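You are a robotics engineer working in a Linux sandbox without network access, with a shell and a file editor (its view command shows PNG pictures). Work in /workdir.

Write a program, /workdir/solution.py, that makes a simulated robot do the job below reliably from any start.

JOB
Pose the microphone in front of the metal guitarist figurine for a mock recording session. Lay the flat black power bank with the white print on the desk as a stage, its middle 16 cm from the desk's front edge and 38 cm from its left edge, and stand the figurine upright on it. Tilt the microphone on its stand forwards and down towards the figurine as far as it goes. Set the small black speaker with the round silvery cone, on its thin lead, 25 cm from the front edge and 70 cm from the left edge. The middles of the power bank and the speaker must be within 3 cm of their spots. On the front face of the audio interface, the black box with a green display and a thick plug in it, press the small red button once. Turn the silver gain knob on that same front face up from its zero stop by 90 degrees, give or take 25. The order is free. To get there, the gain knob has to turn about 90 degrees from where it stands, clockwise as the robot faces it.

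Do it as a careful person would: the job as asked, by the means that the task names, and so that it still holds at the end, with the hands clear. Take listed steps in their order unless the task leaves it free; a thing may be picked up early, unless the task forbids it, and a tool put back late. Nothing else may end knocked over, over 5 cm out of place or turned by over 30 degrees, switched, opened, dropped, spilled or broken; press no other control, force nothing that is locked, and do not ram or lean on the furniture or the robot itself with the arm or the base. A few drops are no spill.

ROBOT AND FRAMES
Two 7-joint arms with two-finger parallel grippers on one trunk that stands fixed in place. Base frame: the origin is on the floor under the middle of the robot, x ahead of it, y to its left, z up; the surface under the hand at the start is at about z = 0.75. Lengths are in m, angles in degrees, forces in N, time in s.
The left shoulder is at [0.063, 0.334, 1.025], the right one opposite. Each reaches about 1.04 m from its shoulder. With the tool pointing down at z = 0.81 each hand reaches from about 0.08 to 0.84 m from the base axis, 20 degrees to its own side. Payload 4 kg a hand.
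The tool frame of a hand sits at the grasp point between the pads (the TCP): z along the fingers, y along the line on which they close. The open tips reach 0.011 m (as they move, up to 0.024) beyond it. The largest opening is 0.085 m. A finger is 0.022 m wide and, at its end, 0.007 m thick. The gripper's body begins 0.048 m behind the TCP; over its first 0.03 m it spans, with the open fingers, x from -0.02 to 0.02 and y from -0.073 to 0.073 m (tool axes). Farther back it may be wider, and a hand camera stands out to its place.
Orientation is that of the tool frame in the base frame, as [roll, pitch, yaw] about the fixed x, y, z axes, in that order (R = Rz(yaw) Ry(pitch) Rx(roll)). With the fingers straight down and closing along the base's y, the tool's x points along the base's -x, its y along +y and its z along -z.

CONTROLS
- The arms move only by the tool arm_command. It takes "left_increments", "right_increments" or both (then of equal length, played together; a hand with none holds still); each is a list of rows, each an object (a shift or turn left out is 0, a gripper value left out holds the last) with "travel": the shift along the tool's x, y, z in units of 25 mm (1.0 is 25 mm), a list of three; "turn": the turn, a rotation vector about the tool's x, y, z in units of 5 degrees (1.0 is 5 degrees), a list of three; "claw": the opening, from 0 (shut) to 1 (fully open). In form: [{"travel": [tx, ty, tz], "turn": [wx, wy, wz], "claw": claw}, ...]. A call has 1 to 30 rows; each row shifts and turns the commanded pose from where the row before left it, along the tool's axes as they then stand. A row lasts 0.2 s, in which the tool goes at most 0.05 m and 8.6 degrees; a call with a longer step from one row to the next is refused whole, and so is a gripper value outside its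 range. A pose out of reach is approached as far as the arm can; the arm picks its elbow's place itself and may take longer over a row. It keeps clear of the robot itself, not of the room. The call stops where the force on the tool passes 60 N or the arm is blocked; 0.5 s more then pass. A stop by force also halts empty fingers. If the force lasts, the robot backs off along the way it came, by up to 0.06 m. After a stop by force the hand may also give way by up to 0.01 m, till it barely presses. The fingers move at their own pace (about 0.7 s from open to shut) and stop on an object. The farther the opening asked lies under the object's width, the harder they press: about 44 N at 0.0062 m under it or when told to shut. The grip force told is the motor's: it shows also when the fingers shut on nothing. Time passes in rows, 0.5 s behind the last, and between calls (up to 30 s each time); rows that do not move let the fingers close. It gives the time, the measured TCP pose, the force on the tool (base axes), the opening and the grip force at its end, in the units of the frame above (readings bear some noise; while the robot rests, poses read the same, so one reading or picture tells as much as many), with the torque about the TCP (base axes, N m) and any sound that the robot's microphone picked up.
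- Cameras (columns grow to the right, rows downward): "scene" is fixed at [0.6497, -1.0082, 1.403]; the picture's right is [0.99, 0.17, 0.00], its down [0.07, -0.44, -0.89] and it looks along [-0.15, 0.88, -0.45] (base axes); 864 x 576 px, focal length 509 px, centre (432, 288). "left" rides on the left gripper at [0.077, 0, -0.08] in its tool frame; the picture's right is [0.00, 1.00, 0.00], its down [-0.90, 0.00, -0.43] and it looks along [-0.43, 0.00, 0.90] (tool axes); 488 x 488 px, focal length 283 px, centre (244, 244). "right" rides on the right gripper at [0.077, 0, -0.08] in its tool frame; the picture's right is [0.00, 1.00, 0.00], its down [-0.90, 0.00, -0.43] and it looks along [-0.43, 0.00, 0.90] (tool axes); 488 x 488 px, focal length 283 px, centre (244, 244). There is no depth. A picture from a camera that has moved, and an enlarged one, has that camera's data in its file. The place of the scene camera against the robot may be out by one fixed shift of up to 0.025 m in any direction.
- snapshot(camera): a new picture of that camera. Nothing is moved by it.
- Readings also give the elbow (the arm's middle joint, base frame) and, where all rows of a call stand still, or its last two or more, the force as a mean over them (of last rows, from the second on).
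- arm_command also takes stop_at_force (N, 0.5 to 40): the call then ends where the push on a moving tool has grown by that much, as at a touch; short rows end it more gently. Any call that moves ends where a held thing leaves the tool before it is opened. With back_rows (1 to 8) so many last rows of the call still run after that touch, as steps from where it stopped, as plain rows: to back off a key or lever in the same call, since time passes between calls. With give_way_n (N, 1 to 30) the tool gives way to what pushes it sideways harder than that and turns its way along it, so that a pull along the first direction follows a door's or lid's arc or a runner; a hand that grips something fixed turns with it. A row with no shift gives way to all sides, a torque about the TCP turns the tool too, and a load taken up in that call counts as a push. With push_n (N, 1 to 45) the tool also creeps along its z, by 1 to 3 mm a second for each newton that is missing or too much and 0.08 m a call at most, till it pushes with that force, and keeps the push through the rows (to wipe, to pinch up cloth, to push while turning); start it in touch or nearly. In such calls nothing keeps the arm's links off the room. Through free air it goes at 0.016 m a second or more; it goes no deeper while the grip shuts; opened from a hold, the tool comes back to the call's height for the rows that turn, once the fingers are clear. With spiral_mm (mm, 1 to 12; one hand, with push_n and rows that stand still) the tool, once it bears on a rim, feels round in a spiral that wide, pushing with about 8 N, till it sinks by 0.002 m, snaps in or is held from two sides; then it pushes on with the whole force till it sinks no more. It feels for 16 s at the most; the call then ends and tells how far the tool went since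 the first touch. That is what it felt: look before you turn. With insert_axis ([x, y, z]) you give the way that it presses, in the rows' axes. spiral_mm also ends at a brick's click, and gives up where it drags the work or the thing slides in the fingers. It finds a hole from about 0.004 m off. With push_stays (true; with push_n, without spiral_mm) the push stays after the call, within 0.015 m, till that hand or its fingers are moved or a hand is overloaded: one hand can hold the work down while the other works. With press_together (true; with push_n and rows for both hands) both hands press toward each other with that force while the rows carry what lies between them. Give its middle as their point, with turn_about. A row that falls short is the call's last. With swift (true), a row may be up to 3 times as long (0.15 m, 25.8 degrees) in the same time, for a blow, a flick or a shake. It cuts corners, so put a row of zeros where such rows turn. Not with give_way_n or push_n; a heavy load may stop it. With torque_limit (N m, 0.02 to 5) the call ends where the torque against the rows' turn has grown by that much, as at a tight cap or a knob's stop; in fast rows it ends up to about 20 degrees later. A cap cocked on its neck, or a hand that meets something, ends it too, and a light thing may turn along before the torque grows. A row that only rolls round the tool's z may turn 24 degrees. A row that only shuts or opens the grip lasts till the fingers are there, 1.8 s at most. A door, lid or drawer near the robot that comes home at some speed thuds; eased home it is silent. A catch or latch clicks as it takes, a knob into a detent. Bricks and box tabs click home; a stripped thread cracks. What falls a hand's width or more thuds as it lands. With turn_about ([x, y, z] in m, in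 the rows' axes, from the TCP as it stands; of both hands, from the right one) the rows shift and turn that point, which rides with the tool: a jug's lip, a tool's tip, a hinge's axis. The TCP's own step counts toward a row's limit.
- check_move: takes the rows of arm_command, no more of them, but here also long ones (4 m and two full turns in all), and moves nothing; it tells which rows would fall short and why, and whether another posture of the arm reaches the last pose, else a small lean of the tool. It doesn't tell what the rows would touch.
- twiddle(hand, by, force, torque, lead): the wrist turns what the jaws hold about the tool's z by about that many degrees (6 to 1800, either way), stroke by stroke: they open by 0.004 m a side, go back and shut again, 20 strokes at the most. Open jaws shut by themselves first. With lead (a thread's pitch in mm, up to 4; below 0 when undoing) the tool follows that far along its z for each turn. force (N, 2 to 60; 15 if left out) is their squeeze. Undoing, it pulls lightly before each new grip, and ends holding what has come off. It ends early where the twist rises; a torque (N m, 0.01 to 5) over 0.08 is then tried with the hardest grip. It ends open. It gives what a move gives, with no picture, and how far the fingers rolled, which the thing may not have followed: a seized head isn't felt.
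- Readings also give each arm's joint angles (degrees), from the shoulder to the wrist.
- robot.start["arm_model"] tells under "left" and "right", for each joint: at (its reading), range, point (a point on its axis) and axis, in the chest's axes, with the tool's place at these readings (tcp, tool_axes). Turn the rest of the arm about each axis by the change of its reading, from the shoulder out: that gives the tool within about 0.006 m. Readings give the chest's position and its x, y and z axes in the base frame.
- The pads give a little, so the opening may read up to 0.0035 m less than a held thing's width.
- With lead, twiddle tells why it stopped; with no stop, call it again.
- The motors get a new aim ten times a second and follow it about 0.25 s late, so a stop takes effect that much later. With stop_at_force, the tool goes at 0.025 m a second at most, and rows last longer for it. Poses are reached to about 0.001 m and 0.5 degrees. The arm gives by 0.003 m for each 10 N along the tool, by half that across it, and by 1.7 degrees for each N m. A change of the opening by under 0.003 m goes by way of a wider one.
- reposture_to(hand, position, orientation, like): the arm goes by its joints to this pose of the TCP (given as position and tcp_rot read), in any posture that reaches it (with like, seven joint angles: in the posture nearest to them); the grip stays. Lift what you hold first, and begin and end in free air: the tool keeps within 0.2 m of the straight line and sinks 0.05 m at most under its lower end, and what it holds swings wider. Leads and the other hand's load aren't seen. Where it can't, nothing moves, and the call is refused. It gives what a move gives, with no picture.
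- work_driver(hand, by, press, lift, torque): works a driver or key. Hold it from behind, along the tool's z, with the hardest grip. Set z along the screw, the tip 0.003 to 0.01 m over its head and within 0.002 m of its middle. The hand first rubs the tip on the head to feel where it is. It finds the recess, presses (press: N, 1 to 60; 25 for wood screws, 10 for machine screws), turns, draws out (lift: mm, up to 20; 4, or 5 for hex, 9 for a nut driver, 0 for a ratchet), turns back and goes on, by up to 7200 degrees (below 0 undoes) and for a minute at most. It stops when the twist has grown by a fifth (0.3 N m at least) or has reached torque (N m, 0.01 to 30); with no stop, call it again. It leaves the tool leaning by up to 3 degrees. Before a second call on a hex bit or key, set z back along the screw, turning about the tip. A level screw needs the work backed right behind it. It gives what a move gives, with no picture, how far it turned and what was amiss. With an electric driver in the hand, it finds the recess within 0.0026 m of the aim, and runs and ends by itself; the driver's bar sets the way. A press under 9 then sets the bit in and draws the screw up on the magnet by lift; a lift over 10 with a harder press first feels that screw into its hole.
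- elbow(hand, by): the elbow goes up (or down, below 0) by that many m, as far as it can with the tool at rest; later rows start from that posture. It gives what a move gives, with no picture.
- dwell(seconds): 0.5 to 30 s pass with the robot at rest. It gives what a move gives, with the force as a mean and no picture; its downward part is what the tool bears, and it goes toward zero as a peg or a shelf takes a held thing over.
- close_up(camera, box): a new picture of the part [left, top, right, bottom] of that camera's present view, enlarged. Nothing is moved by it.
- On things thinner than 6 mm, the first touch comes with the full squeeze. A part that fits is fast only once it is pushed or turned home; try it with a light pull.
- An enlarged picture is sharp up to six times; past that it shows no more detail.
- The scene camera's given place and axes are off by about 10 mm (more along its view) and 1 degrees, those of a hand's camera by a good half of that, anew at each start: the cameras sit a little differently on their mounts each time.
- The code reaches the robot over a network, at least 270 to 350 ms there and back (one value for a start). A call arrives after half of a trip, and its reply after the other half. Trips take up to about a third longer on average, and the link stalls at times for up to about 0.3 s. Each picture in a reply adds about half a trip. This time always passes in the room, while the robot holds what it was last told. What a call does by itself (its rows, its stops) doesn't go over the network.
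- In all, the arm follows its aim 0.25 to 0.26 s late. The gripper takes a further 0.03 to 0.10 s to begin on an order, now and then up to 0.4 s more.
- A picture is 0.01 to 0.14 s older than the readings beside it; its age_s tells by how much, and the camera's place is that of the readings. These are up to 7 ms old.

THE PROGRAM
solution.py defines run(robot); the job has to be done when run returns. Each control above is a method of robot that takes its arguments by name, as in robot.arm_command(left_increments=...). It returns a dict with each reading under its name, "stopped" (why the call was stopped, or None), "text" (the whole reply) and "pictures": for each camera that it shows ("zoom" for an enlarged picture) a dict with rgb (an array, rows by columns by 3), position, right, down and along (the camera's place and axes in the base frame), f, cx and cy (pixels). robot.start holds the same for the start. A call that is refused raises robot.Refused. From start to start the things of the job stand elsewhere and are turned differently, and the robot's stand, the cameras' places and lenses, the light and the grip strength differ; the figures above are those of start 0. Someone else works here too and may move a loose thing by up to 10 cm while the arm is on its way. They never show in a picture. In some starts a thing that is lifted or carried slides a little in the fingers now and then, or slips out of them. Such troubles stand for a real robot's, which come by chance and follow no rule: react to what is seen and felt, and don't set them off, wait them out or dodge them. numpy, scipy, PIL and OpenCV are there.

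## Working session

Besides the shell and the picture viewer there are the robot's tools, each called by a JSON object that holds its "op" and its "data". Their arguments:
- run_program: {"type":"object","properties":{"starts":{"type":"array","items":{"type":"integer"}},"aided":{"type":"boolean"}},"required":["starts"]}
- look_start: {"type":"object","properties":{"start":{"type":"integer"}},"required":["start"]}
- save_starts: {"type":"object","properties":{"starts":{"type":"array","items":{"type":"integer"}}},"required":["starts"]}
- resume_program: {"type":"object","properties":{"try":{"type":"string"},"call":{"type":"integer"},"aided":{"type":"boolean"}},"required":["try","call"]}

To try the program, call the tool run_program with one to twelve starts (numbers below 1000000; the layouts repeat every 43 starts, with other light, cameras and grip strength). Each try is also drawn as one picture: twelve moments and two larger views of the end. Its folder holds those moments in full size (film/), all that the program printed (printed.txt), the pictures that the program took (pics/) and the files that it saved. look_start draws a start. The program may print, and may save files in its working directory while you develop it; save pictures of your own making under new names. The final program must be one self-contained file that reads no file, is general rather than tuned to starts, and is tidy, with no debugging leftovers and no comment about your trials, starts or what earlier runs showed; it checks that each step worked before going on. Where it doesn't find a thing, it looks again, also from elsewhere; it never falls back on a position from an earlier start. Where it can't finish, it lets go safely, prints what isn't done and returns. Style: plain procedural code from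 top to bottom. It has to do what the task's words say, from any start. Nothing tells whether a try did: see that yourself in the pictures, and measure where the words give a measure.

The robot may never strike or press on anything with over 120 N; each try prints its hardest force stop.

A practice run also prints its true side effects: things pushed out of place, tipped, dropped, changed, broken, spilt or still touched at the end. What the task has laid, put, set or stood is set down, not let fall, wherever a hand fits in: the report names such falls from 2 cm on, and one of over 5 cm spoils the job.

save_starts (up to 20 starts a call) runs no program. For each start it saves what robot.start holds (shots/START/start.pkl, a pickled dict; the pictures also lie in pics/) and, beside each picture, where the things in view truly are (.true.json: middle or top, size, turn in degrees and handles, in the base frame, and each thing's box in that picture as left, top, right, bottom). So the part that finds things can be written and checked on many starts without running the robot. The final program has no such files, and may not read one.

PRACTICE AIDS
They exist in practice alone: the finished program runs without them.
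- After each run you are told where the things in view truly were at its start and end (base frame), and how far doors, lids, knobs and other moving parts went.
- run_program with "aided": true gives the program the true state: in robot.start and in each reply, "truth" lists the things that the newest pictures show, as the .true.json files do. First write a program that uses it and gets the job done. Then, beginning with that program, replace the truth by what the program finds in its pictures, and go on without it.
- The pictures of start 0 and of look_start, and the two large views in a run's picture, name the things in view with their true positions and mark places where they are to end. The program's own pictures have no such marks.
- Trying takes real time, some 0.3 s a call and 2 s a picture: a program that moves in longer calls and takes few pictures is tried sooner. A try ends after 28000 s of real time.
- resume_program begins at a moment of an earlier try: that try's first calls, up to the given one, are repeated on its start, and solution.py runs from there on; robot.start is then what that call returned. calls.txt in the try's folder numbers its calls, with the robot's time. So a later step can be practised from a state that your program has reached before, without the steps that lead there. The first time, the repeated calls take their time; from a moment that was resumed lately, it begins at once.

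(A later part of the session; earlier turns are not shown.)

{"op": "run_program", "data": {"starts": [0,1,2,3,4,6,7,8,9,10,11,12], "aided": true}}

```text
start 0: the program ran to its end; ended at 562 s after 313 calls; force stops 0; side effects: none; picture: runs/016_start0/film.png
truly, at the start (base frame, m): power bank middle [0.405, -0.089, 0.76], turned -90.0 degrees; desk front strip top [0.405, -0.35, 0.75], turned -90.0 degrees; guitarist figurine middle [0.363, -0.19, 0.839], turned 5.0 degrees; microphone middle [0.806, 0.145, 1.135], turned to -20.0 degrees (shut -25.0, open 25.0); gain knob middle [0.891, -0.153, 0.774], turned to 0.0 degrees (shut 0.0, open 270.0); small speaker middle [0.639, -0.478, 0.758], turned -139.0 degrees
truly, at the end (base frame, m): power bank middle [0.421, 0.135, 0.76], turned 180.0 degrees; desk front strip top [0.405, -0.35, 0.75], turned -90.0 degrees; guitarist figurine middle [0.425, 0.142, 0.859], turned 64.0 degrees; microphone middle [0.758, 0.13, 1.103], turned to 25.0 degrees (shut -25.0, open 25.0); phantom power button middle [0.899, -0.174, 0.774], slid to -0.0 (shut 0.0, open 0.003); gain knob middle [0.891, -0.153, 0.774], turned to 89.6 degrees (shut 0.0, open 270.0); small speaker middle [0.511, -0.185, 0.758], turned -139.0 degrees; white wiring sheet middle [0.67, 0.238, 0.814], its own corners [[0.563, 0.308, 0.82], [0.64, 0.118, 0.78], [0.778, 0.17, 0.798], [0.699, 0.359, 0.846]], 100% lying open; white test notes sheet middle [0.646, 0.196, 0.802], its own corners [[0.54, 0.268, 0.806], [0.614, 0.074, 0.778], [0.753, 0.126, 0.785], [0.677, 0.316, 0.836]], 100% lying open; left alt key middle [0.72, -0.382, 0.775], slid to -0.0 (shut 0.0, open 0.004); system key middle [0.717, -0.359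, 0.775], slid to -0.0 (shut 0.0, open 0.004); left control key middle [0.715, -0.335, 0.775], slid to -0.0 (shut 0.0, open 0.004); space key middle [0.729, -0.453, 0.775], slid to -0.0 (shut 0.0, open 0.004); microphone lead middle [0.814, 0.192, 0.968]; z key middle [0.738, -0.373, 0.775], slid to -0.0 (shut 0.0, open 0.004); x key middle [0.741, -0.392, 0.775], slid to -0.0 (shut 0.0, open 0.004)
truly, parts that move: microphone turns from -25 (shut) to 25 (open) degrees: -20 at the start, -20 to 25 on the way, 25 at the end; gain knob turns from 0 (shut) to 270 (open) degrees: 0 at the start, 0 to 89.6 on the way, 89.6 at the end; head thumb screw turns from 0 (shut) to 180 (open) degrees: 0 at the start, 0 to 0 on the way, 0 at the end; microphone pole slides from 0 (shut) to 60 (open) mm: -0 at the start, -0 to -0 on the way, -0 at the end; mute button slides from 0 (shut) to 3 (open) mm: -0 at the start, -0 to -0 on the way, -0 at the end; left alt key slides from 0 (shut) to 4 (open) mm: -0 at the start, -0 to -0 on the way, -0 at the end; system key slides from 0 (shut) to 4 (open) mm: -0 at the start, -0 to -0 on the way, -0 at the end; left control key slides from 0 (shut) to 4 (open) mm: -0 at the start, -0 to -0 on the way, -0 at the end
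Trouble in press button: the button's light has not changed
Trouble in press button: the button's light has not changed
Trouble in press button: the button's light has not changed
The job is done.

start 1: the program ran to its end; ended at 389 s after 218 calls; force stops 0; side effects: none; picture: runs/016_start1/film.png
truly, at the start (base frame, m): power bank middle [0.411, -0.012, 0.76], turned -90.0 degrees; desk front strip top [0.405, -0.3, 0.75], turned -90.0 degrees; guitarist figurine middle [0.452, -0.163, 0.839], turned -147.0 degrees; microphone middle [0.806, 0.195, 1.135], turned to -20.0 degrees (shut -25.0, open 25.0); gain knob middle [0.891, -0.103, 0.774], turned to 0.0 degrees (shut 0.0, open 270.0); small speaker middle [0.622, -0.339, 0.758], turned 106.0 degrees
truly, at the end (base frame, m): power bank middle [0.421, 0.182, 0.76], turned 180.0 degrees; desk front strip top [0.405, -0.3, 0.75], turned -90.0 degrees; guitarist figurine middle [0.426, 0.193, 0.859], turned 63.0 degrees; microphone middle [0.758, 0.18, 1.103], turned to 25.0 degrees (shut -25.0, open 25.0); phantom power button middle [0.898, -0.124, 0.774], slid to -0.0 (shut 0.0, open 0.003); gain knob middle [0.89, -0.103, 0.774], turned to 91.0 degrees (shut 0.0, open 270.0); small speaker middle [0.51, -0.137, 0.758], turned 107.0 degrees; white wiring sheet middle [0.67, 0.288, 0.814], its own corners [[0.563, 0.358, 0.82], [0.64, 0.168, 0.78], [0.778, 0.22, 0.798], [0.699, 0.409, 0.846]], 100% lying open; white test notes sheet middle [0.646, 0.246, 0.802], its own corners [[0.54, 0.318, 0.806], [0.615, 0.124, 0.778], [0.753, 0.176, 0.785], [0.677, 0.366, 0.836]], 100% lying open; microphone lead middle [0.814, 0.242, 0.968]; stubby screwdriver middle [0.6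, -0.51, 0.766], turned 20.0 degrees; head thumb screw middle [0.822, 0.178, 1.03], turned to 0.0 degrees (shut 0.0, open 180.0); space key middle [0.729, -0.403, 0.775], slid to -0.0 (shut 0.0, open 0.004); left alt key middle [0.72, -0.332, 0.775], slid to -0.0 (shut 0.0, open 0.004); system key middle [0.717, -0.309, 0.775], slid to -0.0 (shut 0.0, open 0.004); red tin lid middle [0.654, 0.267, 0.77], turned -72.0 degrees
truly, parts that move: microphone turns from -25 (shut) to 25 (open) degrees: -20 at the start, -20 to 25 on the way, 25 at the end; gain knob turns from 0 (shut) to 270 (open) degrees: 0 at the start, 0 to 91.1 on the way, 91 at the end; head thumb screw turns from 0 (shut) to 180 (open) degrees: 0 at the start, 0 to 0 on the way, 0 at the end; microphone pole slides from 0 (shut) to 60 (open) mm: -0 at the start, -0 to -0 on the way, -0 at the end; mute button slides from 0 (shut) to 3 (open) mm: -0 at the start, -0 to -0 on the way, -0 at the end; space key slides from 0 (shut) to 4 (open) mm: -0 at the start, -0 to -0 on the way, -0 at the end; left alt key slides from 0 (shut) to 4 (open) mm: -0 at the start, -0 to -0 on the way, -0 at the end; system key slides from 0 (shut) to 4 (open) mm: -0 at the start, -0 to -0 on the way, -0 at the end
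The job is done.

start 2: the program ran to its end; ended at 562 s after 295 calls; force stops 0; side effects: none; picture: runs/016_start2/film.png
truly, at the start (base frame, m): power bank middle [0.382, 0.151, 0.76], turned -90.0 degrees; desk front strip top [0.405, -0.35, 0.75], turned -90.0 degrees; guitarist figurine middle [0.418, -0.131, 0.839], turned -22.0 degrees; microphone middle [0.806, 0.145, 1.135], turned to -20.0 degrees (shut -25.0, open 25.0); gain knob middle [0.891, -0.153, 0.774], turned to 0.0 degrees (shut 0.0, open 270.0); small speaker middle [0.638, -0.435, 0.758], turned 33.0 degrees
truly, at the end (base frame, m): power bank middle [0.419, 0.133, 0.76], turned 180.0 degrees; desk front strip top [0.405, -0.35, 0.75], turned -90.0 degrees; guitarist figurine middle [0.422, 0.14, 0.859], turned 64.0 degrees; microphone middle [0.758, 0.13, 1.103], turned to 25.0 degrees (shut -25.0, open 25.0); phantom power button middle [0.898, -0.173, 0.774], slid to -0.0 (shut 0.0, open 0.003); gain knob middle [0.89, -0.152, 0.774], turned to 88.9 degrees (shut 0.0, open 270.0); small speaker middle [0.512, -0.185, 0.758], turned 33.0 degrees; white wiring sheet middle [0.67, 0.238, 0.814], its own corners [[0.563, 0.308, 0.82], [0.64, 0.118, 0.78], [0.778, 0.17, 0.798], [0.699, 0.359, 0.846]], 100% lying open; left alt key middle [0.72, -0.382, 0.775], slid to -0.0 (shut 0.0, open 0.004); white test notes sheet middle [0.646, 0.196, 0.802], its own corners [[0.54, 0.268, 0.806], [0.614, 0.074, 0.778], [0.753, 0.126, 0.785], [0.677, 0.316, 0.836]], 100% lying open; system key middle [0.717, -0.359, 0.775], slid to -0.0 (shut 0.0, open 0.004); left control key middle [0.715, -0.335, 0.775], slid to -0.0 (shut 0.0, open 0.004); space key middle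 [0.729, -0.453, 0.775], slid to -0.0 (shut 0.0, open 0.004); z key middle [0.738, -0.373, 0.775], slid to -0.0 (shut 0.0, open 0.004); x key middle [0.741, -0.392, 0.775], slid to -0.0 (shut 0.0, open 0.004); microphone lead middle [0.814, 0.192, 0.968]
truly, parts that move: microphone turns from -25 (shut) to 25 (open) degrees: -20 at the start, -20 to 25 on the way, 25 at the end; gain knob turns from 0 (shut) to 270 (open) degrees: 0 at the start, 0 to 88.9 on the way, 88.9 at the end; head thumb screw turns from 0 (shut) to 180 (open) degrees: 0 at the start, 0 to 0 on the way, 0 at the end; microphone pole slides from 0 (shut) to 60 (open) mm: -0 at the start, -0 to -0 on the way, -0 at the end; mute button slides from 0 (shut) to 3 (open) mm: -0 at the start, -0 to -0 on the way, -0 at the end; left alt key slides from 0 (shut) to 4 (open) mm: -0 at the start, -0 to -0 on the way, -0 at the end; system key slides from 0 (shut) to 4 (open) mm: -0 at the start, -0 to -0 on the way, -0 at the end; left control key slides from 0 (shut) to 4 (open) mm: -0 at the start, -0 to -0 on the way, -0 at the end
Trouble in arrange things: the power bank is not where it was
Trouble in press button: the button's light has not changed
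The job is done.

start 3: the program ran to its end; ended at 448 s after 245 calls; force stops 0; side effects: none; picture: runs/016_start3/film.png
truly, at the start (base frame, m): power bank middle [0.375, 0.061, 0.76], turned -90.0 degrees; desk front strip top [0.405, -0.3, 0.75], turned -90.0 degrees; guitarist figurine middle [0.386, -0.118, 0.839], turned -21.0 degrees; microphone middle [0.806, 0.195, 1.135], turned to -20.0 degrees (shut -25.0, open 25.0); gain knob middle [0.891, -0.103, 0.774], turned to 0.0 degrees (shut 0.0, open 270.0); small speaker middle [0.557, -0.271, 0.758], turned -7.0 degrees
truly, at the end (base frame, m): power bank middle [0.421, 0.182, 0.76], turned -180.0 degrees; desk front strip top [0.405, -0.3, 0.75], turned -90.0 degrees; guitarist figurine middle [0.424, 0.191, 0.859], turned 67.0 degrees; microphone middle [0.758, 0.18, 1.103], turned to 25.0 degrees (shut -25.0, open 25.0); phantom power button middle [0.898, -0.123, 0.774], slid to -0.0 (shut 0.0, open 0.003); gain knob middle [0.89, -0.102, 0.774], turned to 88.7 degrees (shut 0.0, open 270.0); small speaker middle [0.51, -0.133, 0.759], turned -6.0 degrees; white wiring sheet middle [0.67, 0.288, 0.814], its own corners [[0.563, 0.358, 0.82], [0.64, 0.168, 0.78], [0.778, 0.22, 0.798], [0.699, 0.409, 0.846]], 100% lying open; white test notes sheet middle [0.646, 0.246, 0.802], its own corners [[0.54, 0.318, 0.806], [0.615, 0.124, 0.778], [0.753, 0.176, 0.785], [0.677, 0.366, 0.836]], 100% lying open; stubby screwdriver middle [0.6, -0.51, 0.766], turned 20.0 degrees; microphone lead middle [0.814, 0.242, 0.968]; space key middle [0.729, -0.403, 0.775], slid to -0.0 (shut 0.0, open 0.004); head thumb screw middle [0.822, 0.178, 1.03], turned to 0.0 degrees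 (shut 0.0, open 180.0); left alt key middle [0.72, -0.332, 0.775], slid to -0.0 (shut 0.0, open 0.004); system key middle [0.717, -0.309, 0.775], slid to -0.0 (shut 0.0, open 0.004); v key middle [0.745, -0.379, 0.775], slid to -0.0 (shut 0.0, open 0.004)
truly, parts that move: microphone turns from -25 (shut) to 25 (open) degrees: -20 at the start, -20 to 25 on the way, 25 at the end; gain knob turns from 0 (shut) to 270 (open) degrees: 0 at the start, 0 to 88.7 on the way, 88.7 at the end; head thumb screw turns from 0 (shut) to 180 (open) degrees: 0 at the start, 0 to 0 on the way, 0 at the end; microphone pole slides from 0 (shut) to 60 (open) mm: -0 at the start, -0 to -0 on the way, -0 at the end; mute button slides from 0 (shut) to 3 (open) mm: -0 at the start, -0 to -0 on the way, -0 at the end; space key slides from 0 (shut) to 4 (open) mm: -0 at the start, -0 to -0 on the way, -0 at the end; left alt key slides from 0 (shut) to 4 (open) mm: -0 at the start, -0 to -0 on the way, -0 at the end; system key slides from 0 (shut) to 4 (open) mm: -0 at the start, -0 to -0 on the way, -0 at the end
Trouble in arrange things: stopped in row 13 (left hand): the held thing left the tool; the commanded pose is now the measured one
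The job is done.

start 4: the program ran to its end; ended at 471 s after 249 calls; force stops 0; side effects: none; picture: runs/016_start4/film.png
truly, at the start (base frame, m): power bank middle [0.434, 0.112, 0.76], turned -90.0 degrees; desk front strip top [0.455, -0.25, 0.75], turned -90.0 degrees; guitarist figurine middle [0.391, -0.044, 0.839], turned -63.0 degrees; microphone middle [0.856, 0.245, 1.135], turned to -20.0 degrees (shut -25.0, open 25.0); gain knob middle [0.941, -0.053, 0.774], turned to 0.0 degrees (shut 0.0, open 270.0); small speaker middle [0.655, -0.202, 0.758], turned 100.0 degrees
truly, at the end (base frame, m): power bank middle [0.469, 0.234, 0.76], turned -180.0 degrees; desk front strip top [0.455, -0.25, 0.75], turned -90.0 degrees; guitarist figurine middle [0.474, 0.242, 0.859], turned 65.0 degrees; microphone middle [0.808, 0.23, 1.103], turned to 25.0 degrees (shut -25.0, open 25.0); phantom power button middle [0.949, -0.075, 0.774], slid to -0.0 (shut 0.0, open 0.003); gain knob middle [0.941, -0.054, 0.774], turned to 78.5 degrees (shut 0.0, open 270.0); small speaker middle [0.561, -0.084, 0.758], turned 100.0 degrees; stubby screwdriver middle [0.65, -0.46, 0.766], turned 20.0 degrees; white test notes sheet middle [0.696, 0.296, 0.802], its own corners [[0.59, 0.368, 0.806], [0.665, 0.174, 0.778], [0.803, 0.226, 0.785], [0.727, 0.416, 0.836]], 100% lying open; white wiring sheet middle [0.72, 0.338, 0.814], its own corners [[0.613, 0.408, 0.82], [0.69, 0.218, 0.78], [0.828, 0.27, 0.798], [0.749, 0.459, 0.846]], 100% lying open; pen middle [0.66, -0.55, 0.755], turned -20.0 degrees; mute button middle [0.646, 0.165, 0.781], slid to -0.0 (shut 0.0, open 0.003); head thumb screw middle [0.872, 0.228, 1.03], turned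 to 0.0 degrees (shut 0.0, open 180.0); microphone lead middle [0.864, 0.292, 0.968]; red tin lid middle [0.704, 0.317, 0.77], turned -72.0 degrees; space key middle [0.779, -0.353, 0.775], slid to -0.0 (shut 0.0, open 0.004)
truly, parts that move: microphone turns from -25 (shut) to 25 (open) degrees: -20 at the start, -20 to 25 on the way, 25 at the end; gain knob turns from 0 (shut) to 270 (open) degrees: 0 at the start, 0 to 78.6 on the way, 78.5 at the end; head thumb screw turns from 0 (shut) to 180 (open) degrees: 0 at the start, 0 to 0 on the way, 0 at the end; mute button slides from 0 (shut) to 3 (open) mm: -0 at the start, -0 to -0 on the way, -0 at the end; microphone pole slides from 0 (shut) to 60 (open) mm: -0 at the start, -0 to -0 on the way, -0 at the end; space key slides from 0 (shut) to 4 (open) mm: -0 at the start, -0 to -0 on the way, -0 at the end; left alt key slides from 0 (shut) to 4 (open) mm: -0 at the start, -0 to -0 on the way, -0 at the end; right alt key slides from 0 (shut) to 4 (open) mm: -0 at the start, -0 to -0 on the way, -0 at the end
Trouble in arrange things: the power bank is not where it was
The job is done.

start 6: the program ran to its end; ended at 786 s after 355 calls; force stops 0; side effects: figurine tipped; picture: runs/016_start6/film.png
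truly, at the start (base frame, m): power bank middle [0.403, -0.016, 0.76], turned -90.0 degrees; desk front strip top [0.405, -0.3, 0.75], turned -90.0 degrees; guitarist figurine middle [0.43, -0.147, 0.839], turned -124.0 degrees; microphone middle [0.806, 0.195, 1.135], turned to -20.0 degrees (shut -25.0, open 25.0); phantom power button middle [0.899, -0.124, 0.774], slid to -0.0 (shut 0.0, open 0.003); gain knob middle [0.891, -0.103, 0.774], turned to 0.0 degrees (shut 0.0, open 270.0); small speaker middle [0.68, -0.197, 0.758], turned 145.0 degrees
truly, at the end (base frame, m): power bank middle [0.421, 0.184, 0.76], turned 180.0 degrees; desk front strip top [0.405, -0.3, 0.75], turned -90.0 degrees; guitarist figurine middle [0.465, 0.03, 0.773], turned 26.0 degrees; microphone middle [0.758, 0.18, 1.103], turned to 25.0 degrees (shut -25.0, open 25.0); phantom power button middle [0.898, -0.124, 0.774], slid to -0.0 (shut 0.0, open 0.003); gain knob middle [0.89, -0.103, 0.774], turned to 79.5 degrees (shut 0.0, open 270.0); small speaker middle [0.512, -0.136, 0.758], turned 145.0 degrees; head thumb screw middle [0.822, 0.178, 1.03], turned to 0.0 degrees (shut 0.0, open 180.0); microphone lead middle [0.814, 0.242, 0.968]; white wiring sheet middle [0.67, 0.288, 0.814], its own corners [[0.563, 0.358, 0.82], [0.64, 0.168, 0.78], [0.778, 0.22, 0.798], [0.699, 0.409, 0.846]], 100% lying open; white test notes sheet middle [0.646, 0.246, 0.802], its own corners [[0.54, 0.318, 0.806], [0.615, 0.124, 0.778], [0.753, 0.176, 0.785], [0.677, 0.366, 0.836]], 100% lying open; microphone pole middle [0.819, 0.2, 0.952], slid to -0.0 (shut 0.0, open 0.06); mute box lead middle [0.693, 0.167, 0.816]; stubby screwdriver middle [0.6, -0.51, 0.766], turned 20.0 degrees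; red tin lid middle [0.654, 0.267, 0.77], turned -72.0 degrees; orange paper sheet middle [0.738, 0.301, 0.819], its own corners [[0.629, 0.367, 0.834], [0.711, 0.18, 0.785], [0.848, 0.235, 0.803], [0.765, 0.422, 0.85]], 100% lying open
truly, parts that move: microphone turns from -25 (shut) to 25 (open) degrees: -20 at the start, -20 to 25 on the way, 25 at the end; phantom power button slides from 0 (shut) to 3 (open) mm: -0 at the start, -0 to -0 on the way, -0 at the end; gain knob turns from 0 (shut) to 270 (open) degrees: 0 at the start, 0 to 79.6 on the way, 79.5 at the end; head thumb screw turns from 0 (shut) to 180 (open) degrees: 0 at the start, 0 to 0 on the way, 0 at the end; microphone pole slides from 0 (shut) to 60 (open) mm: -0 at the start, -0 to -0 on the way, -0 at the end; mute button slides from 0 (shut) to 3 (open) mm: -0 at the start, -0 to -0 on the way, -0 at the end; system key slides from 0 (shut) to 4 (open) mm: -0 at the start, -0 to -0 on the way, -0 at the end; left control key slides from 0 (shut) to 4 (open) mm: -0 at the start, -0 to -0 on the way, -0 at the end
Trouble in arrange things: stopped in row 10 (left hand): the held thing left the tool; the commanded pose is now the measured one
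Trouble in arrange things: not seen in place: figurine
Trouble in arrange things: not seen in place: figurine
Trouble in arrange things: not seen in place: figurine
Trouble in arrange things: not seen in place: figurine
Trouble in arrange things: the right hand fell short
Trouble in arrange things: not seen in place: figurine
Trouble in arrange things: not seen in place: figurine
Not done: arrange things: not seen in place: figurine

start 7: the program ran to its end; ended at 402 s after 213 calls; force stops 0; side effects: none; picture: runs/016_start7/film.png
truly, at the start (base frame, m): power bank middle [0.413, 0.176, 0.76], turned -90.0 degrees; desk front strip top [0.355, -0.25, 0.75], turned -90.0 degrees; guitarist figurine middle [0.366, -0.09, 0.839], turned -112.0 degrees; microphone middle [0.756, 0.245, 1.135], turned to -20.0 degrees (shut -25.0, open 25.0); gain knob middle [0.841, -0.053, 0.774], turned to 0.0 degrees (shut 0.0, open 270.0); small speaker middle [0.573, -0.274, 0.758], turned -73.0 degrees
truly, at the end (base frame, m): power bank middle [0.37, 0.232, 0.76], turned 180.0 degrees; desk front strip top [0.355, -0.25, 0.75], turned -90.0 degrees; guitarist figurine middle [0.373, 0.239, 0.859], turned 66.0 degrees; microphone middle [0.708, 0.23, 1.103], turned to 25.0 degrees (shut -25.0, open 25.0); phantom power button middle [0.849, -0.075, 0.774], slid to -0.0 (shut 0.0, open 0.003); gain knob middle [0.841, -0.054, 0.774], turned to 90.9 degrees (shut 0.0, open 270.0); small speaker middle [0.459, -0.086, 0.758], turned -73.0 degrees; head thumb screw middle [0.772, 0.228, 1.03], turned to 0.0 degrees (shut 0.0, open 180.0); microphone lead middle [0.764, 0.292, 0.968]; white wiring sheet middle [0.62, 0.338, 0.814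], its own corners [[0.513, 0.408, 0.82], [0.59, 0.218, 0.78], [0.728, 0.27, 0.798], [0.649, 0.459, 0.846]], 100% lying open; white test notes sheet middle [0.596, 0.296, 0.802], its own corners [[0.49, 0.368, 0.806], [0.565, 0.174, 0.778], [0.703, 0.226, 0.785], [0.627, 0.416, 0.836]], 100% lying open; microphone pole middle [0.769, 0.25, 0.952], slid to -0.0 (shut 0.0, open 0.06); mute box lead middle [0.643, 0.217, 0.816]; stubby screwdriver middle [0.55, -0.46, 0.766], turned 20.0 degrees; red tin lid middle [0.604, 0.317, 0.77], turned -72.0 degrees; space key middle [0.679, -0.353, 0.775], slid to -0.0 (shut 0.0, open 0.004)
truly, parts that move: microphone turns from -25 (shut) to 25 (open) degrees: -20 at the start, -20 to 25 on the way, 25 at the end; gain knob turns from 0 (shut) to 270 (open) degrees: 0 at the start, 0 to 90.9 on the way, 90.9 at the end; head thumb screw turns from 0 (shut) to 180 (open) degrees: 0 at the start, 0 to 0 on the way, 0 at the end; microphone pole slides from 0 (shut) to 60 (open) mm: -0 at the start, -0 to -0 on the way, -0 at the end; mute button slides from 0 (shut) to 3 (open) mm: -0 at the start, -0 to -0 on the way, -0 at the end; space key slides from 0 (shut) to 4 (open) mm: -0 at the start, -0 to -0 on the way, -0 at the end; right alt key slides from 0 (shut) to 4 (open) mm: -0 at the start, -0 to -0 on the way, -0 at the end; function key slides from 0 (shut) to 4 (open) mm: -0 at the start, -0 to -0 on the way, -0 at the end
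The job is done.

start 8: the program ran to its end; ended at 576 s after 296 calls; force stops 0; side effects: none; picture: runs/016_start8/film.png
truly, at the start (base frame, m): power bank middle [0.45, 0.19, 0.76], turned -90.0 degrees; desk front strip top [0.405, -0.25, 0.75], turned -90.0 degrees; guitarist figurine middle [0.425, -0.065, 0.839], turned -66.0 degrees; microphone middle [0.806, 0.245, 1.135], turned to -20.0 degrees (shut -25.0, open 25.0); gain knob middle [0.891, -0.053, 0.774], turned to 0.0 degrees (shut 0.0, open 270.0); small speaker middle [0.716, -0.069, 0.758], turned 90.0 degrees
truly, at the end (base frame, m): power bank middle [0.419, 0.235, 0.76], turned -180.0 degrees; desk front strip top [0.405, -0.25, 0.75], turned -90.0 degrees; guitarist figurine middle [0.422, 0.24, 0.859], turned 65.0 degrees; microphone middle [0.758, 0.23, 1.103], turned to 25.0 degrees (shut -25.0, open 25.0); phantom power button middle [0.896, -0.071, 0.774], slid to -0.0 (shut 0.0, open 0.003); gain knob middle [0.889, -0.05, 0.774], turned to 90.0 degrees (shut 0.0, open 270.0); small speaker middle [0.508, -0.085, 0.759], turned 94.0 degrees; white test notes sheet middle [0.646, 0.296, 0.802], its own corners [[0.54, 0.368, 0.806], [0.615, 0.174, 0.778], [0.753, 0.226, 0.785], [0.677, 0.416, 0.836]], 100% lying open; stubby screwdriver middle [0.6, -0.46, 0.766], turned 20.0 degrees; white wiring sheet middle [0.67, 0.338, 0.814], its own corners [[0.563, 0.408, 0.82], [0.64, 0.218, 0.78], [0.778, 0.27, 0.798], [0.699, 0.459, 0.846]], 100% lying open; head thumb screw middle [0.822, 0.228, 1.03], turned to 0.0 degrees (shut 0.0, open 180.0); microphone lead middle [0.814, 0.292, 0.968]; microphone pole middle [0.819, 0.25, 0.952], slid to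 -0.0 (shut 0.0, open 0.06); space key middle [0.729, -0.353, 0.775], slid to -0.0 (shut 0.0, open 0.004); mute box lead middle [0.693, 0.217, 0.816]; right alt key middle [0.738, -0.424, 0.775], slid to -0.0 (shut 0.0, open 0.004)
truly, parts that move: microphone turns from -25 (shut) to 25 (open) degrees: -20 at the start, -20 to 25 on the way, 25 at the end; gain knob turns from 0 (shut) to 270 (open) degrees: 0 at the start, 0 to 90 on the way, 90 at the end; head thumb screw turns from 0 (shut) to 180 (open) degrees: 0 at the start, 0 to 0 on the way, 0 at the end; microphone pole slides from 0 (shut) to 60 (open) mm: -0 at the start, -0 to -0 on the way, -0 at the end; mute button slides from 0 (shut) to 3 (open) mm: -0 at the start, -0 to -0 on the way, -0 at the end; left alt key slides from 0 (shut) to 4 (open) mm: -0 at the start, -0 to -0 on the way, -0 at the end; space key slides from 0 (shut) to 4 (open) mm: -0 at the start, -0 to -0 on the way, -0 at the end; right alt key slides from 0 (shut) to 4 (open) mm: -0 at the start, -0 to -0 on the way, -0 at the end
Trouble in arrange things: stopped in row 8 (left hand): the held thing left the tool; the commanded pose is now the measured one
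Trouble in arrange things: stopped in row 10 (right hand): the held thing left the tool; the commanded pose is now the measured one
Trouble in press button: the button's light has not changed
The job is done.

start 9: the program ran to its end; ended at 400 s after 214 calls; force stops 0; side effects: none; picture: runs/016_start9/film.png
truly, at the start (base frame, m): power bank middle [0.47, 0.161, 0.76], turned -90.0 degrees; desk front strip top [0.455, -0.25, 0.75], turned -90.0 degrees; guitarist figurine middle [0.478, -0.099, 0.839], turned 89.0 degrees; microphone middle [0.856, 0.245, 1.135], turned to -20.0 degrees (shut -25.0, open 25.0); gain knob middle [0.941, -0.052, 0.774], turned to 0.0 degrees (shut 0.0, open 270.0); small speaker middle [0.612, -0.25, 0.758], turned 69.0 degrees
truly, at the end (base frame, m): power bank middle [0.47, 0.234, 0.76], turned 180.0 degrees; desk front strip top [0.455, -0.25, 0.75], turned -90.0 degrees; guitarist figurine middle [0.475, 0.242, 0.859], turned 65.0 degrees; microphone middle [0.808, 0.23, 1.103], turned to 25.0 degrees (shut -25.0, open 25.0); phantom power button middle [0.948, -0.072, 0.774], slid to -0.0 (shut 0.0, open 0.003); gain knob middle [0.94, -0.051, 0.774], turned to 90.8 degrees (shut 0.0, open 270.0); small speaker middle [0.56, -0.087, 0.758], turned 69.0 degrees; stubby screwdriver middle [0.65, -0.46, 0.766], turned 20.0 degrees; white test notes sheet middle [0.696, 0.296, 0.802], its own corners [[0.59, 0.368, 0.806], [0.664, 0.174, 0.778], [0.802, 0.226, 0.785], [0.727, 0.416, 0.836]], 100% lying open; white wiring sheet middle [0.72, 0.338, 0.814], its own corners [[0.613, 0.408, 0.82], [0.69, 0.218, 0.78], [0.828, 0.27, 0.798], [0.749, 0.459, 0.846]], 100% lying open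; pen middle [0.66, -0.55, 0.755], turned -20.0 degrees; mute button middle [0.646, 0.165, 0.781], slid to -0.0 (shut 0.0, open 0.003); space key middle [0.779, -0.353, 0.775], slid to -0.0 (shut 0.0, open 0.004); head thumb screw middle [0.872, 0.228, 1.03], turned to 0.0 degrees (shut 0.0, open 180.0); red tin lid middle [0.704, 0.317, 0.77], turned -72.0 degrees; right alt key middle [0.788, -0.424, 0.775], slid to -0.0 (shut 0.0, open 0.004)
truly, parts that move: microphone turns from -25 (shut) to 25 (open) degrees: -20 at the start, -20 to 25 on the way, 25 at the end; gain knob turns from 0 (shut) to 270 (open) degrees: 0 at the start, 0 to 90.8 on the way, 90.8 at the end; mute button slides from 0 (shut) to 3 (open) mm: -0 at the start, -0 to -0 on the way, -0 at the end; head thumb screw turns from 0 (shut) to 180 (open) degrees: 0 at the start, 0 to 0 on the way, 0 at the end; microphone pole slides from 0 (shut) to 60 (open) mm: -0 at the start, -0 to -0 on the way, -0 at the end; space key slides from 0 (shut) to 4 (open) mm: -0 at the start, -0 to -0 on the way, -0 at the end; right alt key slides from 0 (shut) to 4 (open) mm: -0 at the start, -0 to -0 on the way, -0 at the end; function key slides from 0 (shut) to 4 (open) mm: -0 at the start, -0 to -0 on the way, -0 at the end
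The job is done.

start 10: the program ran to its end; ended at 461 s after 254 calls; force stops 0; side effects: none; picture: runs/016_start10/film.png
truly, at the start (base frame, m): power bank middle [0.42, 0.09, 0.76], turned -90.0 degrees; desk front strip top [0.405, -0.3, 0.75], turned -90.0 degrees; guitarist figurine middle [0.425, -0.132, 0.839], turned 127.0 degrees; microphone middle [0.806, 0.195, 1.135], turned to -20.0 degrees (shut -25.0, open 25.0); gain knob middle [0.891, -0.103, 0.774], turned to 0.0 degrees (shut 0.0, open 270.0); small speaker middle [0.625, -0.417, 0.758], turned 58.0 degrees
truly, at the end (base frame, m): power bank middle [0.427, 0.177, 0.76], turned -90.0 degrees; desk front strip top [0.405, -0.3, 0.75], turned -90.0 degrees; guitarist figurine middle [0.435, 0.175, 0.859], turned -24.0 degrees; microphone middle [0.758, 0.18, 1.103], turned to 25.0 degrees (shut -25.0, open 25.0); phantom power button middle [0.899, -0.125, 0.774], slid to -0.0 (shut 0.0, open 0.003); gain knob middle [0.891, -0.104, 0.774], turned to 86.9 degrees (shut 0.0, open 270.0); small speaker middle [0.51, -0.135, 0.758], turned 58.0 degrees; white wiring sheet middle [0.67, 0.288, 0.814], its own corners [[0.563, 0.358, 0.82], [0.64, 0.168, 0.78], [0.778, 0.22, 0.798], [0.699, 0.409, 0.846]], 100% lying open; white test notes sheet middle [0.646, 0.246, 0.802], its own corners [[0.54, 0.318, 0.806], [0.615, 0.124, 0.778], [0.753, 0.176, 0.785], [0.677, 0.366, 0.836]], 100% lying open; microphone lead middle [0.814, 0.242, 0.968]; stubby screwdriver middle [0.6, -0.51, 0.766], turned 20.0 degrees; space key middle [0.729, -0.403, 0.775], slid to -0.0 (shut 0.0, open 0.004); left alt key middle [0.72, -0.332, 0.775], slid to -0.0 (shut 0.0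, open 0.004); red tin lid middle [0.654, 0.267, 0.77], turned -72.0 degrees; system key middle [0.717, -0.309, 0.775], slid to -0.0 (shut 0.0, open 0.004); v key middle [0.745, -0.379, 0.775], slid to -0.0 (shut 0.0, open 0.004)
truly, parts that move: microphone turns from -25 (shut) to 25 (open) degrees: -20 at the start, -20 to 25 on the way, 25 at the end; gain knob turns from 0 (shut) to 270 (open) degrees: 0 at the start, 0 to 87 on the way, 86.9 at the end; head thumb screw turns from 0 (shut) to 180 (open) degrees: 0 at the start, 0 to 0 on the way, 0 at the end; microphone pole slides from 0 (shut) to 60 (open) mm: -0 at the start, -0 to -0 on the way, -0 at the end; mute button slides from 0 (shut) to 3 (open) mm: -0 at the start, -0 to -0 on the way, -0 at the end; space key slides from 0 (shut) to 4 (open) mm: -0 at the start, -0 to -0 on the way, -0 at the end; left alt key slides from 0 (shut) to 4 (open) mm: -0 at the start, -0 to -0 on the way, -0 at the end; system key slides from 0 (shut) to 4 (open) mm: -0 at the start, -0 to -0 on the way, -0 at the end
Trouble in arrange things: the power bank is not where it was
Trouble in tilt microphone: the microphone is not all the way down
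Trouble in tilt microphone: the microphone is not all the way down
Trouble in tilt microphone: the microphone is not all the way down
The job is done.

start 11: the program ran to its end; ended at 465 s after 247 calls; force stops 0; side effects: none; picture: runs/016_start11/film.png
truly, at the start (base frame, m): power bank middle [0.381, 0.024, 0.76], turned -90.0 degrees; desk front strip top [0.355, -0.3, 0.75], turned -90.0 degrees; guitarist figurine middle [0.366, -0.099, 0.839], turned 2.0 degrees; microphone middle [0.756, 0.195, 1.135], turned to -20.0 degrees (shut -25.0, open 25.0); phantom power button middle [0.849, -0.124, 0.774], slid to -0.0 (shut 0.0, open 0.003); gain knob middle [0.841, -0.103, 0.774], turned to 0.0 degrees (shut 0.0, open 270.0); small speaker middle [0.519, -0.159, 0.758], turned -173.0 degrees
truly, at the end (base frame, m): power bank middle [0.369, 0.182, 0.76], turned 180.0 degrees; desk front strip top [0.355, -0.3, 0.75], turned -90.0 degrees; guitarist figurine middle [0.371, 0.189, 0.859], turned 64.0 degrees; microphone middle [0.708, 0.18, 1.103], turned to 25.0 degrees (shut -25.0, open 25.0); phantom power button middle [0.848, -0.124, 0.774], slid to -0.0 (shut 0.0, open 0.003); gain knob middle [0.841, -0.103, 0.774], turned to 85.7 degrees (shut 0.0, open 270.0); small speaker middle [0.463, -0.136, 0.758], turned -172.0 degrees; microphone lead middle [0.764, 0.242, 0.968]; head thumb screw middle [0.772, 0.178, 1.03], turned to 0.0 degrees (shut 0.0, open 180.0); white wiring sheet middle [0.62, 0.288, 0.814], its own corners [[0.513, 0.358, 0.82], [0.59, 0.168, 0.78], [0.728, 0.22, 0.798], [0.649, 0.409, 0.846]], 100% lying open; white test notes sheet middle [0.596, 0.246, 0.802], its own corners [[0.49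, 0.318, 0.806], [0.565, 0.124, 0.778], [0.703, 0.176, 0.785], [0.627, 0.366, 0.836]], 100% lying open; microphone pole middle [0.769, 0.2, 0.952], slid to -0.0 (shut 0.0, open 0.06); space key middle [0.679, -0.403, 0.775], slid to -0.0 (shut 0.0, open 0.004); orange paper sheet middle [0.688, 0.301, 0.819], its own corners [[0.579, 0.367, 0.834], [0.661, 0.18, 0.785], [0.798, 0.235, 0.803], [0.715, 0.422, 0.85]], 100% lying open; left alt key middle [0.67, -0.332, 0.775], slid to -0.0 (shut 0.0, open 0.004); red tin lid middle [0.604, 0.267, 0.77], turned -72.0 degrees
truly, parts that move: microphone turns from -25 (shut) to 25 (open) degrees: -20 at the start, -20 to 25 on the way, 25 at the end; phantom power button slides from 0 (shut) to 3 (open) mm: -0 at the start, -0 to -0 on the way, -0 at the end; gain knob turns from 0 (shut) to 270 (open) degrees: 0 at the start, 0 to 85.9 on the way, 85.7 at the end; head thumb screw turns from 0 (shut) to 180 (open) degrees: 0 at the start, 0 to 0 on the way, 0 at the end; microphone pole slides from 0 (shut) to 60 (open) mm: -0 at the start, -0 to -0 on the way, -0 at the end; mute button slides from 0 (shut) to 3 (open) mm: -0 at the start, -0 to -0 on the way, -0 at the end; space key slides from 0 (shut) to 4 (open) mm: -0 at the start, -0 to -0 on the way, -0 at the end; left alt key slides from 0 (shut) to 4 (open) mm: -0 at the start, -0 to -0 on the way, -0 at the end
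The job is done.

start 12: the program ran to its end; ended at 370 s after 215 calls; force stops 0; side effects: none; picture: runs/016_start12/film.png
truly, at the start (base frame, m): power bank middle [0.46, 0.132, 0.76], turned -90.0 degrees; desk front strip top [0.455, -0.3, 0.75], turned -90.0 degrees; guitarist figurine middle [0.491, -0.08, 0.839], turned 7.0 degrees; microphone middle [0.856, 0.195, 1.135], turned to -20.0 degrees (shut -25.0, open 25.0); gain knob middle [0.941, -0.103, 0.774], turned to 0.0 degrees (shut 0.0, open 270.0); small speaker middle [0.597, -0.323, 0.758], turned -144.0 degrees
truly, at the end (base frame, m): power bank middle [0.47, 0.182, 0.76], turned -180.0 degrees; desk front strip top [0.455, -0.3, 0.75], turned -90.0 degrees; guitarist figurine middle [0.476, 0.19, 0.859], turned 65.0 degrees; microphone middle [0.808, 0.18, 1.103], turned to 25.0 degrees (shut -25.0, open 25.0); phantom power button middle [0.948, -0.123, 0.774], slid to -0.0 (shut 0.0, open 0.003); gain knob middle [0.94, -0.102, 0.774], turned to 89.5 degrees (shut 0.0, open 270.0); small speaker middle [0.561, -0.135, 0.758], turned -144.0 degrees; stubby screwdriver middle [0.65, -0.51, 0.766], turned 20.0 degrees; white wiring sheet middle [0.72, 0.288, 0.814], its own corners [[0.613, 0.358, 0.82], [0.69, 0.168, 0.78], [0.828, 0.22, 0.798], [0.749, 0.409, 0.846]], 100% lying open; white test notes sheet middle [0.696, 0.246, 0.802], its own corners [[0.59, 0.318, 0.806], [0.665, 0.124, 0.778], [0.803, 0.176, 0.785], [0.727, 0.366, 0.836]], 100% lying open; space key middle [0.779, -0.403, 0.775], slid to -0.0 (shut 0.0, open 0.004); left alt key middle [0.77, -0.332, 0.775], slid to -0.0 (shut 0.0, open 0.004); system key middle [0.767, -0.309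, 0.775], slid to -0.0 (shut 0.0, open 0.004); red tin lid middle [0.704, 0.267, 0.77], turned -72.0 degrees; left control key middle [0.765, -0.285, 0.775], slid to -0.0 (shut 0.0, open 0.004); v key middle [0.795, -0.379, 0.775], slid to -0.0 (shut 0.0, open 0.004)
truly, parts that move: microphone turns from -25 (shut) to 25 (open) degrees: -20 at the start, -20 to 25 on the way, 25 at the end; gain knob turns from 0 (shut) to 270 (open) degrees: 0 at the start, 0 to 89.5 on the way, 89.5 at the end; head thumb screw turns from 0 (shut) to 180 (open) degrees: 0 at the start, 0 to 0 on the way, 0 at the end; mute button slides from 0 (shut) to 3 (open) mm: -0 at the start, -0 to -0 on the way, -0 at the end; microphone pole slides from 0 (shut) to 60 (open) mm: -0 at the start, -0 to -0 on the way, -0 at the end; space key slides from 0 (shut) to 4 (open) mm: -0 at the start, -0 to -0 on the way, -0 at the end; left alt key slides from 0 (shut) to 4 (open) mm: -0 at the start, -0 to -0 on the way, -0 at the end; system key slides from 0 (shut) to 4 (open) mm: -0 at the start, -0 to -0 on the way, -0 at the end
The job is done.
```

```bash
cd /workdir; for s in 0 2 8; do echo == $s; grep "tap_button\|BUTTON_IS\|FIND interface" runs/016_start$s/log.txt | sed -e 's/ w 0.* q / q /' -e 's/ e \[[^]]*\]//' -e 's/p\[[^ ]* g\[[^ ]* mi[^ ]*//' -e 's/press_button\///' | cut -c1-200 | tail -n +4; done | head -120
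```

```text
== 0
   FIND interface 1 ([0.8976, -0.1519, 0.75, 9.61], [0.63, 0.58, 0.4]) 0.6s
   FIND interface 1 ([0.8966, -0.152, 0.75, 9.2216], [0.66, 0.68, 0.43]) 0.2s
    BUTTON_IS_LIT 0.0
178 359 tap_button/claw r [0.7823, -0.1697, 0.8682] F [-0.1, -0.2, -0.5] q [17, 47, 7, 80, -10, 17, 4]   
179 362 tap_button r [0.8599, -0.1806, 0.7883] F [0.0, 0.1, 0.0] q [13, 63, 6, 61, -10, 21, 5]   
180 363 tap_button/settle r [0.8594, -0.1798, 0.7867] F [0.8, -0.6, 0.0] q [14, 63, 6, 61, -10, 21, 5]   
181 364 tap_button r [0.8684, -0.1781, 0.7862] F [0.0, -0.8, -0.1] q [14, 64, 6, 58, -10, 22, 5]   
182 365 tap_button/settle r [0.8698, -0.1791, 0.7879] F [-0.9, -0.4, -0.6] q [13, 64, 6, 58, -10, 23, 5]   
183 367 tap_button r [0.8694, -0.1776, 0.7876] F [-0.1, -0.5, 1.0] q [14, 64, 6, 58, -10, 23, 5]   
184 369 tap_button r [0.8704, -0.1787, 0.788] F [1.0, 0.7, -0.1] q [13, 64, 6, 58, -10, 23, 5]   
185 370 tap_button r [0.8701, -0.1789, 0.7884] F [0.8, -0.1, -0.2] q [13, 64, 6, 58, -10, 23, 5]   ['heard: click']
   FIND interface 1 ([0.8972, -0.1516, 0.75, 9.025], [0.67, 0.68, 0.38]) 0.2s
    BUTTON_IS_LIT 0.0
   FIND interface 1 ([0.8974, -0.1518, 0.75, 9.5569], [0.61, 0.63, 0.46]) 0.6s
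   FIND interface 1 ([0.8972, -0.1519, 0.75, 9.1793], [0.72, 0.72, 0.4]) 0.2s
    BUTTON_IS_LIT 0.0
200 392 tap_button/claw r [0.7857, -0.1714, 0.8667] F [-0.1, 0.4, 0.0] q [15, 48, 4, 80, -2, 17, -2]   
201 394 tap_button r [0.8599, -0.1794, 0.7876] F [0.0, 0.2, -0.6] q [12, 63, 2, 61, -2, 21, -1]   
202 396 tap_button r [0.8694, -0.1772, 0.788] F [-0.3, 0.2, -0.1] q [12, 64, 3, 58, -2, 23, -1]   
203 397 tap_button/settle r [0.8695, -0.178, 0.7878] F [-0.3, 0.1, -0.5] q [12, 64, 2, 58, -2, 23, -1]   
204 398 tap_button r [0.8688, -0.1781, 0.7885] F [-0.8, 0.0, 0.2] q [12, 64, 2, 58, -2, 22, -1]   
205 400 tap_button r [0.8691, -0.1772, 0.7887] F [-0.1, 0.7, -0.4] q [12, 64, 2, 58, -2, 23, -1]   
206 402 tap_button r [0.8692, -0.1789, 0.7884] F [0.5, -0.1, 0.3] q [12, 64, 2, 58, -2, 22, -1]   
207 403 tap_button r [0.8695, -0.1782, 0.7889] F [0.9, 0.7, -0.2] q [12, 64, 2, 58, -2, 23, -1]   ['heard: click']
   FIND interface 1 ([0.8971, -0.1511, 0.75, 8.7071], [0.68, 0.72, 0.43]) 0.1s
    BUTTON_IS_LIT 0.0
   FIND interface 1 ([0.8979, -0.1518, 0.75, 9.5803], [0.63, 0.64, 0.5]) 0.5s
   FIND interface 1 ([0.8979, -0.1513, 0.75, 8.6619], [0.56, 0.69, 0.47]) 0.1s
    BUTTON_IS_LIT 0.0
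222 425 tap_button/claw r [0.7822, -0.1698, 0.867] F [0.1, 0.0, 0.3] q [13, 47, 0, 80, 8, 17, -11]   
223 428 tap_button r [0.8597, -0.179, 0.7864] F [-0.8, -0.7, -0.3] q [10, 63, -2, 61, 8, 20, -9]   
224 429 tap_button r [0.8697, -0.1779, 0.7869] F [-0.1, 0.3, -0.1] q [10, 64, -2, 58, 8, 22, -8]   
225 431 tap_button r [0.869, -0.178, 0.7868] F [0.1, -0.2, -0.2] q [10, 64, -2, 58, 8, 22, -8]   
226 432 tap_button r [0.8691, -0.1782, 0.7872] F [-1.0, -0.3, 0.3] q [10, 64, -2, 58, 8, 22, -8]   
227 434 tap_button r [0.8686, -0.1783, 0.787] F [0.3, -0.5, -0.3] q [10, 64, -2, 58, 8, 22, -8]   
228 436 tap_button r [0.8691, -0.1788, 0.788] F [-0.7, -0.1, -0.7] q [10, 64, -2, 58, 8, 22, -8]   ['heard: click']
   FIND interface 1 ([0.8973, -0.1521, 0.75, 9.6427], [0.71, 0.74, 0.45]) 0.1s
    BUTTON_IS_LIT 0.0
   FIND interface 1 ([0.898, -0.1525, 0.75, 10.0691], [0.63, 0.61, 0.45]) 0.4s
   FIND interface 1 ([0.8963, -0.1521, 0.75, 9.3183], [0.63, 0.59, 0.44]) 0.1s
    BUTTON_IS_LIT 0.0
243 457 tap_button/claw r [0.7846, -0.1729, 0.8665] F [0.1, -0.2, 0.1] q [11, 48, -4, 79, 16, 18, -16]   
244 460 tap_button r [0.8601, -0.1804, 0.7892] F [-0.9, 0.0, 0.4] q [8, 63, -6, 62, 16, 20, -13]   
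245 461 tap_button/settle r [0.8588, -0.1805, 0.7869] F [-0.6, 0.8, -0.6] q [8, 63, -6, 62, 16, 20, -13]   
246 462 tap_button r [0.8686, -0.1798, 0.7867] F [-0.7, -0.1, 0.4] q [8, 64, -6, 59, 15, 22, -12]   
247 463 tap_button/settle r [0.8691, -0.1775, 0.7867] F [-0.1, -0.2, -0.4] q [8, 64, -6, 59, 15, 22, -13]   
248 465 tap_button r [0.8688, -0.1776, 0.7867] F [-0.6, -0.2, -0.5] q [8, 64, -6, 59, 15, 22, -13]   
249 466 tap_button r [0.869, -0.1776, 0.7874] F [1.8, -0.1, -0.2] q [8, 64, -6, 59, 15, 22, -12]   
250 468 tap_button r [0.8688, -0.1778, 0.7883] F [-0.2, 0.2, -0.7] q [8, 64, -6, 59, 15, 22, -12]   
251 470 tap_button r [0.8693, -0.1779, 0.788] F [-1.0, -0.5, 0.1] q [8, 64, -6, 59, 15, 22, -12]   ['heard: click']
   FIND interface 1 ([0.8978, -0.1525, 0.75, 9.5868], [0.63, 0.73, 0.41]) 0.1s
    BUTTON_IS_LIT 1.0
== 2
   FIND interface 1 ([0.8967, -0.1522, 0.75, 9.0354], [0.62, 0.6, 0.43]) 1.2s
   FIND interface 1 ([0.8968, -0.1517, 0.75, 8.7], [0.73, 0.72, 0.42]) 0.3s
    BUTTON_IS_LIT 0.0
208 427 tap_button/claw r [0.7826, -0.1707, 0.8703] F [-0.5, 0.3, 0.5] q [16, 47, 5, 80, -3, 17, -2]   
209 430 tap_button r [0.8586, -0.1802, 0.7838] F [0.4, -0.1, 0.3] q [12, 63, 3, 62, -3, 20, 0]   
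210 431 tap_button/settle r [0.8595, -0.1793, 0.7878] F [-0.1, -0.2, 0.4] q [12, 63, 3, 62, -3, 20, 0]   
211 432 tap_button r [0.8687, -0.1784, 0.787] F [0.0, -0.7, 0.1] q [12, 64, 3, 59, -3, 22, 0]   
212 434 tap_button r [0.8692, -0.1776, 0.7886] F [-0.5, 0.0, -0.4] q [12, 64, 3, 59, -3, 22, 0]   
213 436 tap_button r [0.8695, -0.1779, 0.7868] F [-0.8, 1.2, -0.7] q [12, 64, 3, 58, -3, 22, 0]   ['heard: click']
   FIND interface 1 ([0.8961, -0.1516, 0.75, 8.8203], [0.73, 0.73, 0.42]) 0.1s
    BUTTON_IS_LIT 0.0
   FIND interface 1 ([0.8961, -0.1523, 0.75, 9.0868], [0.66, 0.56, 0.43]) 0.5s
   FIND interface 1 ([0.8968, -0.1517, 0.75, 8.8368], [0.65, 0.75, 0.45]) 0.1s
    BUTTON_IS_LIT 0.0
228 458 tap_button/claw r [0.7834, -0.1725, 0.8709] F [0.7, -0.1, 0.5] q [14, 47, 1, 80, 5, 17, -8]   
229 460 tap_button r [0.8591, -0.177, 0.7875] F [0.5, 0.5, -0.4] q [11, 63, 0, 61, 4, 20, -6]   
230 461 tap_button/settle r [0.8585, -0.1795, 0.7873] F [-0.4, -0.7, 0.0] q [11, 63, 0, 62, 4, 20, -6]   
231 463 tap_button r [0.8691, -0.1784, 0.7865] F [-0.2, -0.7, 0.3] q [11, 64, 0, 58, 4, 22, -6]   
232 464 tap_button r [0.8695, -0.178, 0.788] F [0.0, 0.0, 0.4] q [11, 64, 0, 58, 4, 22, -6]   
233 466 tap_button r [0.8695, -0.1796, 0.7863] F [-0.8, 0.3, 0.1] q [11, 64, 0, 58, 4, 22, -6]   
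234 468 tap_button r [0.869, -0.178, 0.7859] F [0.1, -0.6, 0.1] q [11, 64, 0, 58, 4, 22, -6]   ['heard: click']
   FIND interface 1 ([0.896, -0.1514, 0.75, 8.7511], [0.77, 0.72, 0.43]) 0.1s
    BUTTON_IS_LIT 1.0
== 8
   FIND interface 1 ([0.8977, -0.0526, 0.75, 9.8528], [0.63, 0.64, 0.49]) 0.8s
   FIND interface 1 ([0.8968, -0.0536, 0.75, 9.7828], [0.73, 0.61, 0.52]) 0.1s
    BUTTON_IS_LIT 0.0
204 428 tap_button/claw r [0.7774, -0.0753, 0.8655] F [-0.6, -0.3, -0.6] q [25, 50, 5, 77, 15, 17, -26]   
205 430 tap_button r [0.8602, -0.0801, 0.7868] F [1.0, -0.4, -0.2] q [20, 66, 1, 56, 14, 21, -21]   
206 432 tap_button/settle r [0.8597, -0.0826, 0.7867] F [-0.2, -0.5, -0.3] q [20, 66, 1, 57, 14, 20, -21]   
207 434 tap_button r [0.871, -0.0804, 0.787] F [-0.7, -0.1, 0.2] q [19, 67, 0, 53, 14, 23, -20]   
208 435 tap_button/settle r [0.8699, -0.081, 0.7854] F [-0.7, -1.2, -1.0] q [19, 67, 0, 53, 14, 22, -20]   
209 437 tap_button r [0.87, -0.0808, 0.7865] F [0.3, 0.0, -0.8] q [19, 67, 0, 53, 14, 23, -20]   
210 438 tap_button r [0.8698, -0.0814, 0.7856] F [0.5, 0.1, -0.3] q [19, 67, 0, 54, 14, 22, -20]   
211 440 tap_button r [0.8693, -0.0814, 0.7857] F [-0.4, 1.1, 0.0] q [19, 67, 1, 54, 14, 22, -20]   ['heard: click']
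   FIND interface 1 ([0.8941, -0.0483, 0.75, 6.532], [0.65, 0.58, 0.47]) 0.3s
    BUTTON_IS_LIT 0.0
   FIND interface 1 ([0.8954, -0.0479, 0.75, 6.8445], [0.65, 0.58, 0.42]) 0.6s
   FIND interface 1 ([0.8951, -0.0476, 0.75, 6.5678], [0.75, 0.73, 0.51]) 0.1s
    BUTTON_IS_LIT 0.0
226 465 tap_button/claw r [0.7765, -0.0583, 0.867] F [0.3, -0.2, -0.3] q [28, 51, 5, 74, 23, 21, -38]   
227 468 tap_button r [0.8572, -0.0755, 0.7843] F [0.4, 0.2, 0.2] q [21, 66, 1, 56, 21, 22, -32]   
228 469 tap_button/settle r [0.8569, -0.0741, 0.7869] F [0.4, -0.1, 0.9] q [21, 66, 1, 56, 21, 22, -32]   
229 470 tap_button r [0.8671, -0.0726, 0.7874] F [0.7, -0.2, 0.7] q [20, 67, 0, 52, 21, 25, -30]   
230 471 tap_button/settle r [0.865, -0.0724, 0.7849] F [0.5, 1.7, 1.2] q [21, 67, 0, 53, 21, 24, -31]   
231 473 tap_button r [0.8646, -0.0726, 0.7854] F [-0.6, -0.7, -0.4] q [21, 67, 0, 53, 21, 24, -31]   
232 474 tap_button r [0.8654, -0.0722, 0.7851] F [-0.6, 0.2, 0.1] q [21, 67, 0, 53, 21, 24, -31]   
233 476 tap_button r [0.8659, -0.072, 0.7862] F [0.7, 0.8, -0.1] q [21, 67, 0, 53, 21, 24, -31]   
234 478 tap_button r [0.8653, -0.072, 0.7858] F [-0.3, 0.4, -0.3] q [21, 67, 0, 53, 21, 24, -31]   
235 480 tap_button r [0.8657, -0.0716, 0.7859] F [0.5, -0.1, -0.1] q [21, 67, 0, 53, 21, 24, -31]   
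236 482 tap_button r [0.8656, -0.0714, 0.7869] F [0.1, 0.7, 0.4] q [21, 67, 0, 53, 21, 24, -31]   ['heard: click']
   FIND interface 1 ([0.8957, -0.0489, 0.75, 7.3205], [0.77, 0.75, 0.44]) 0.1s
    BUTTON_IS_LIT 1.0
```

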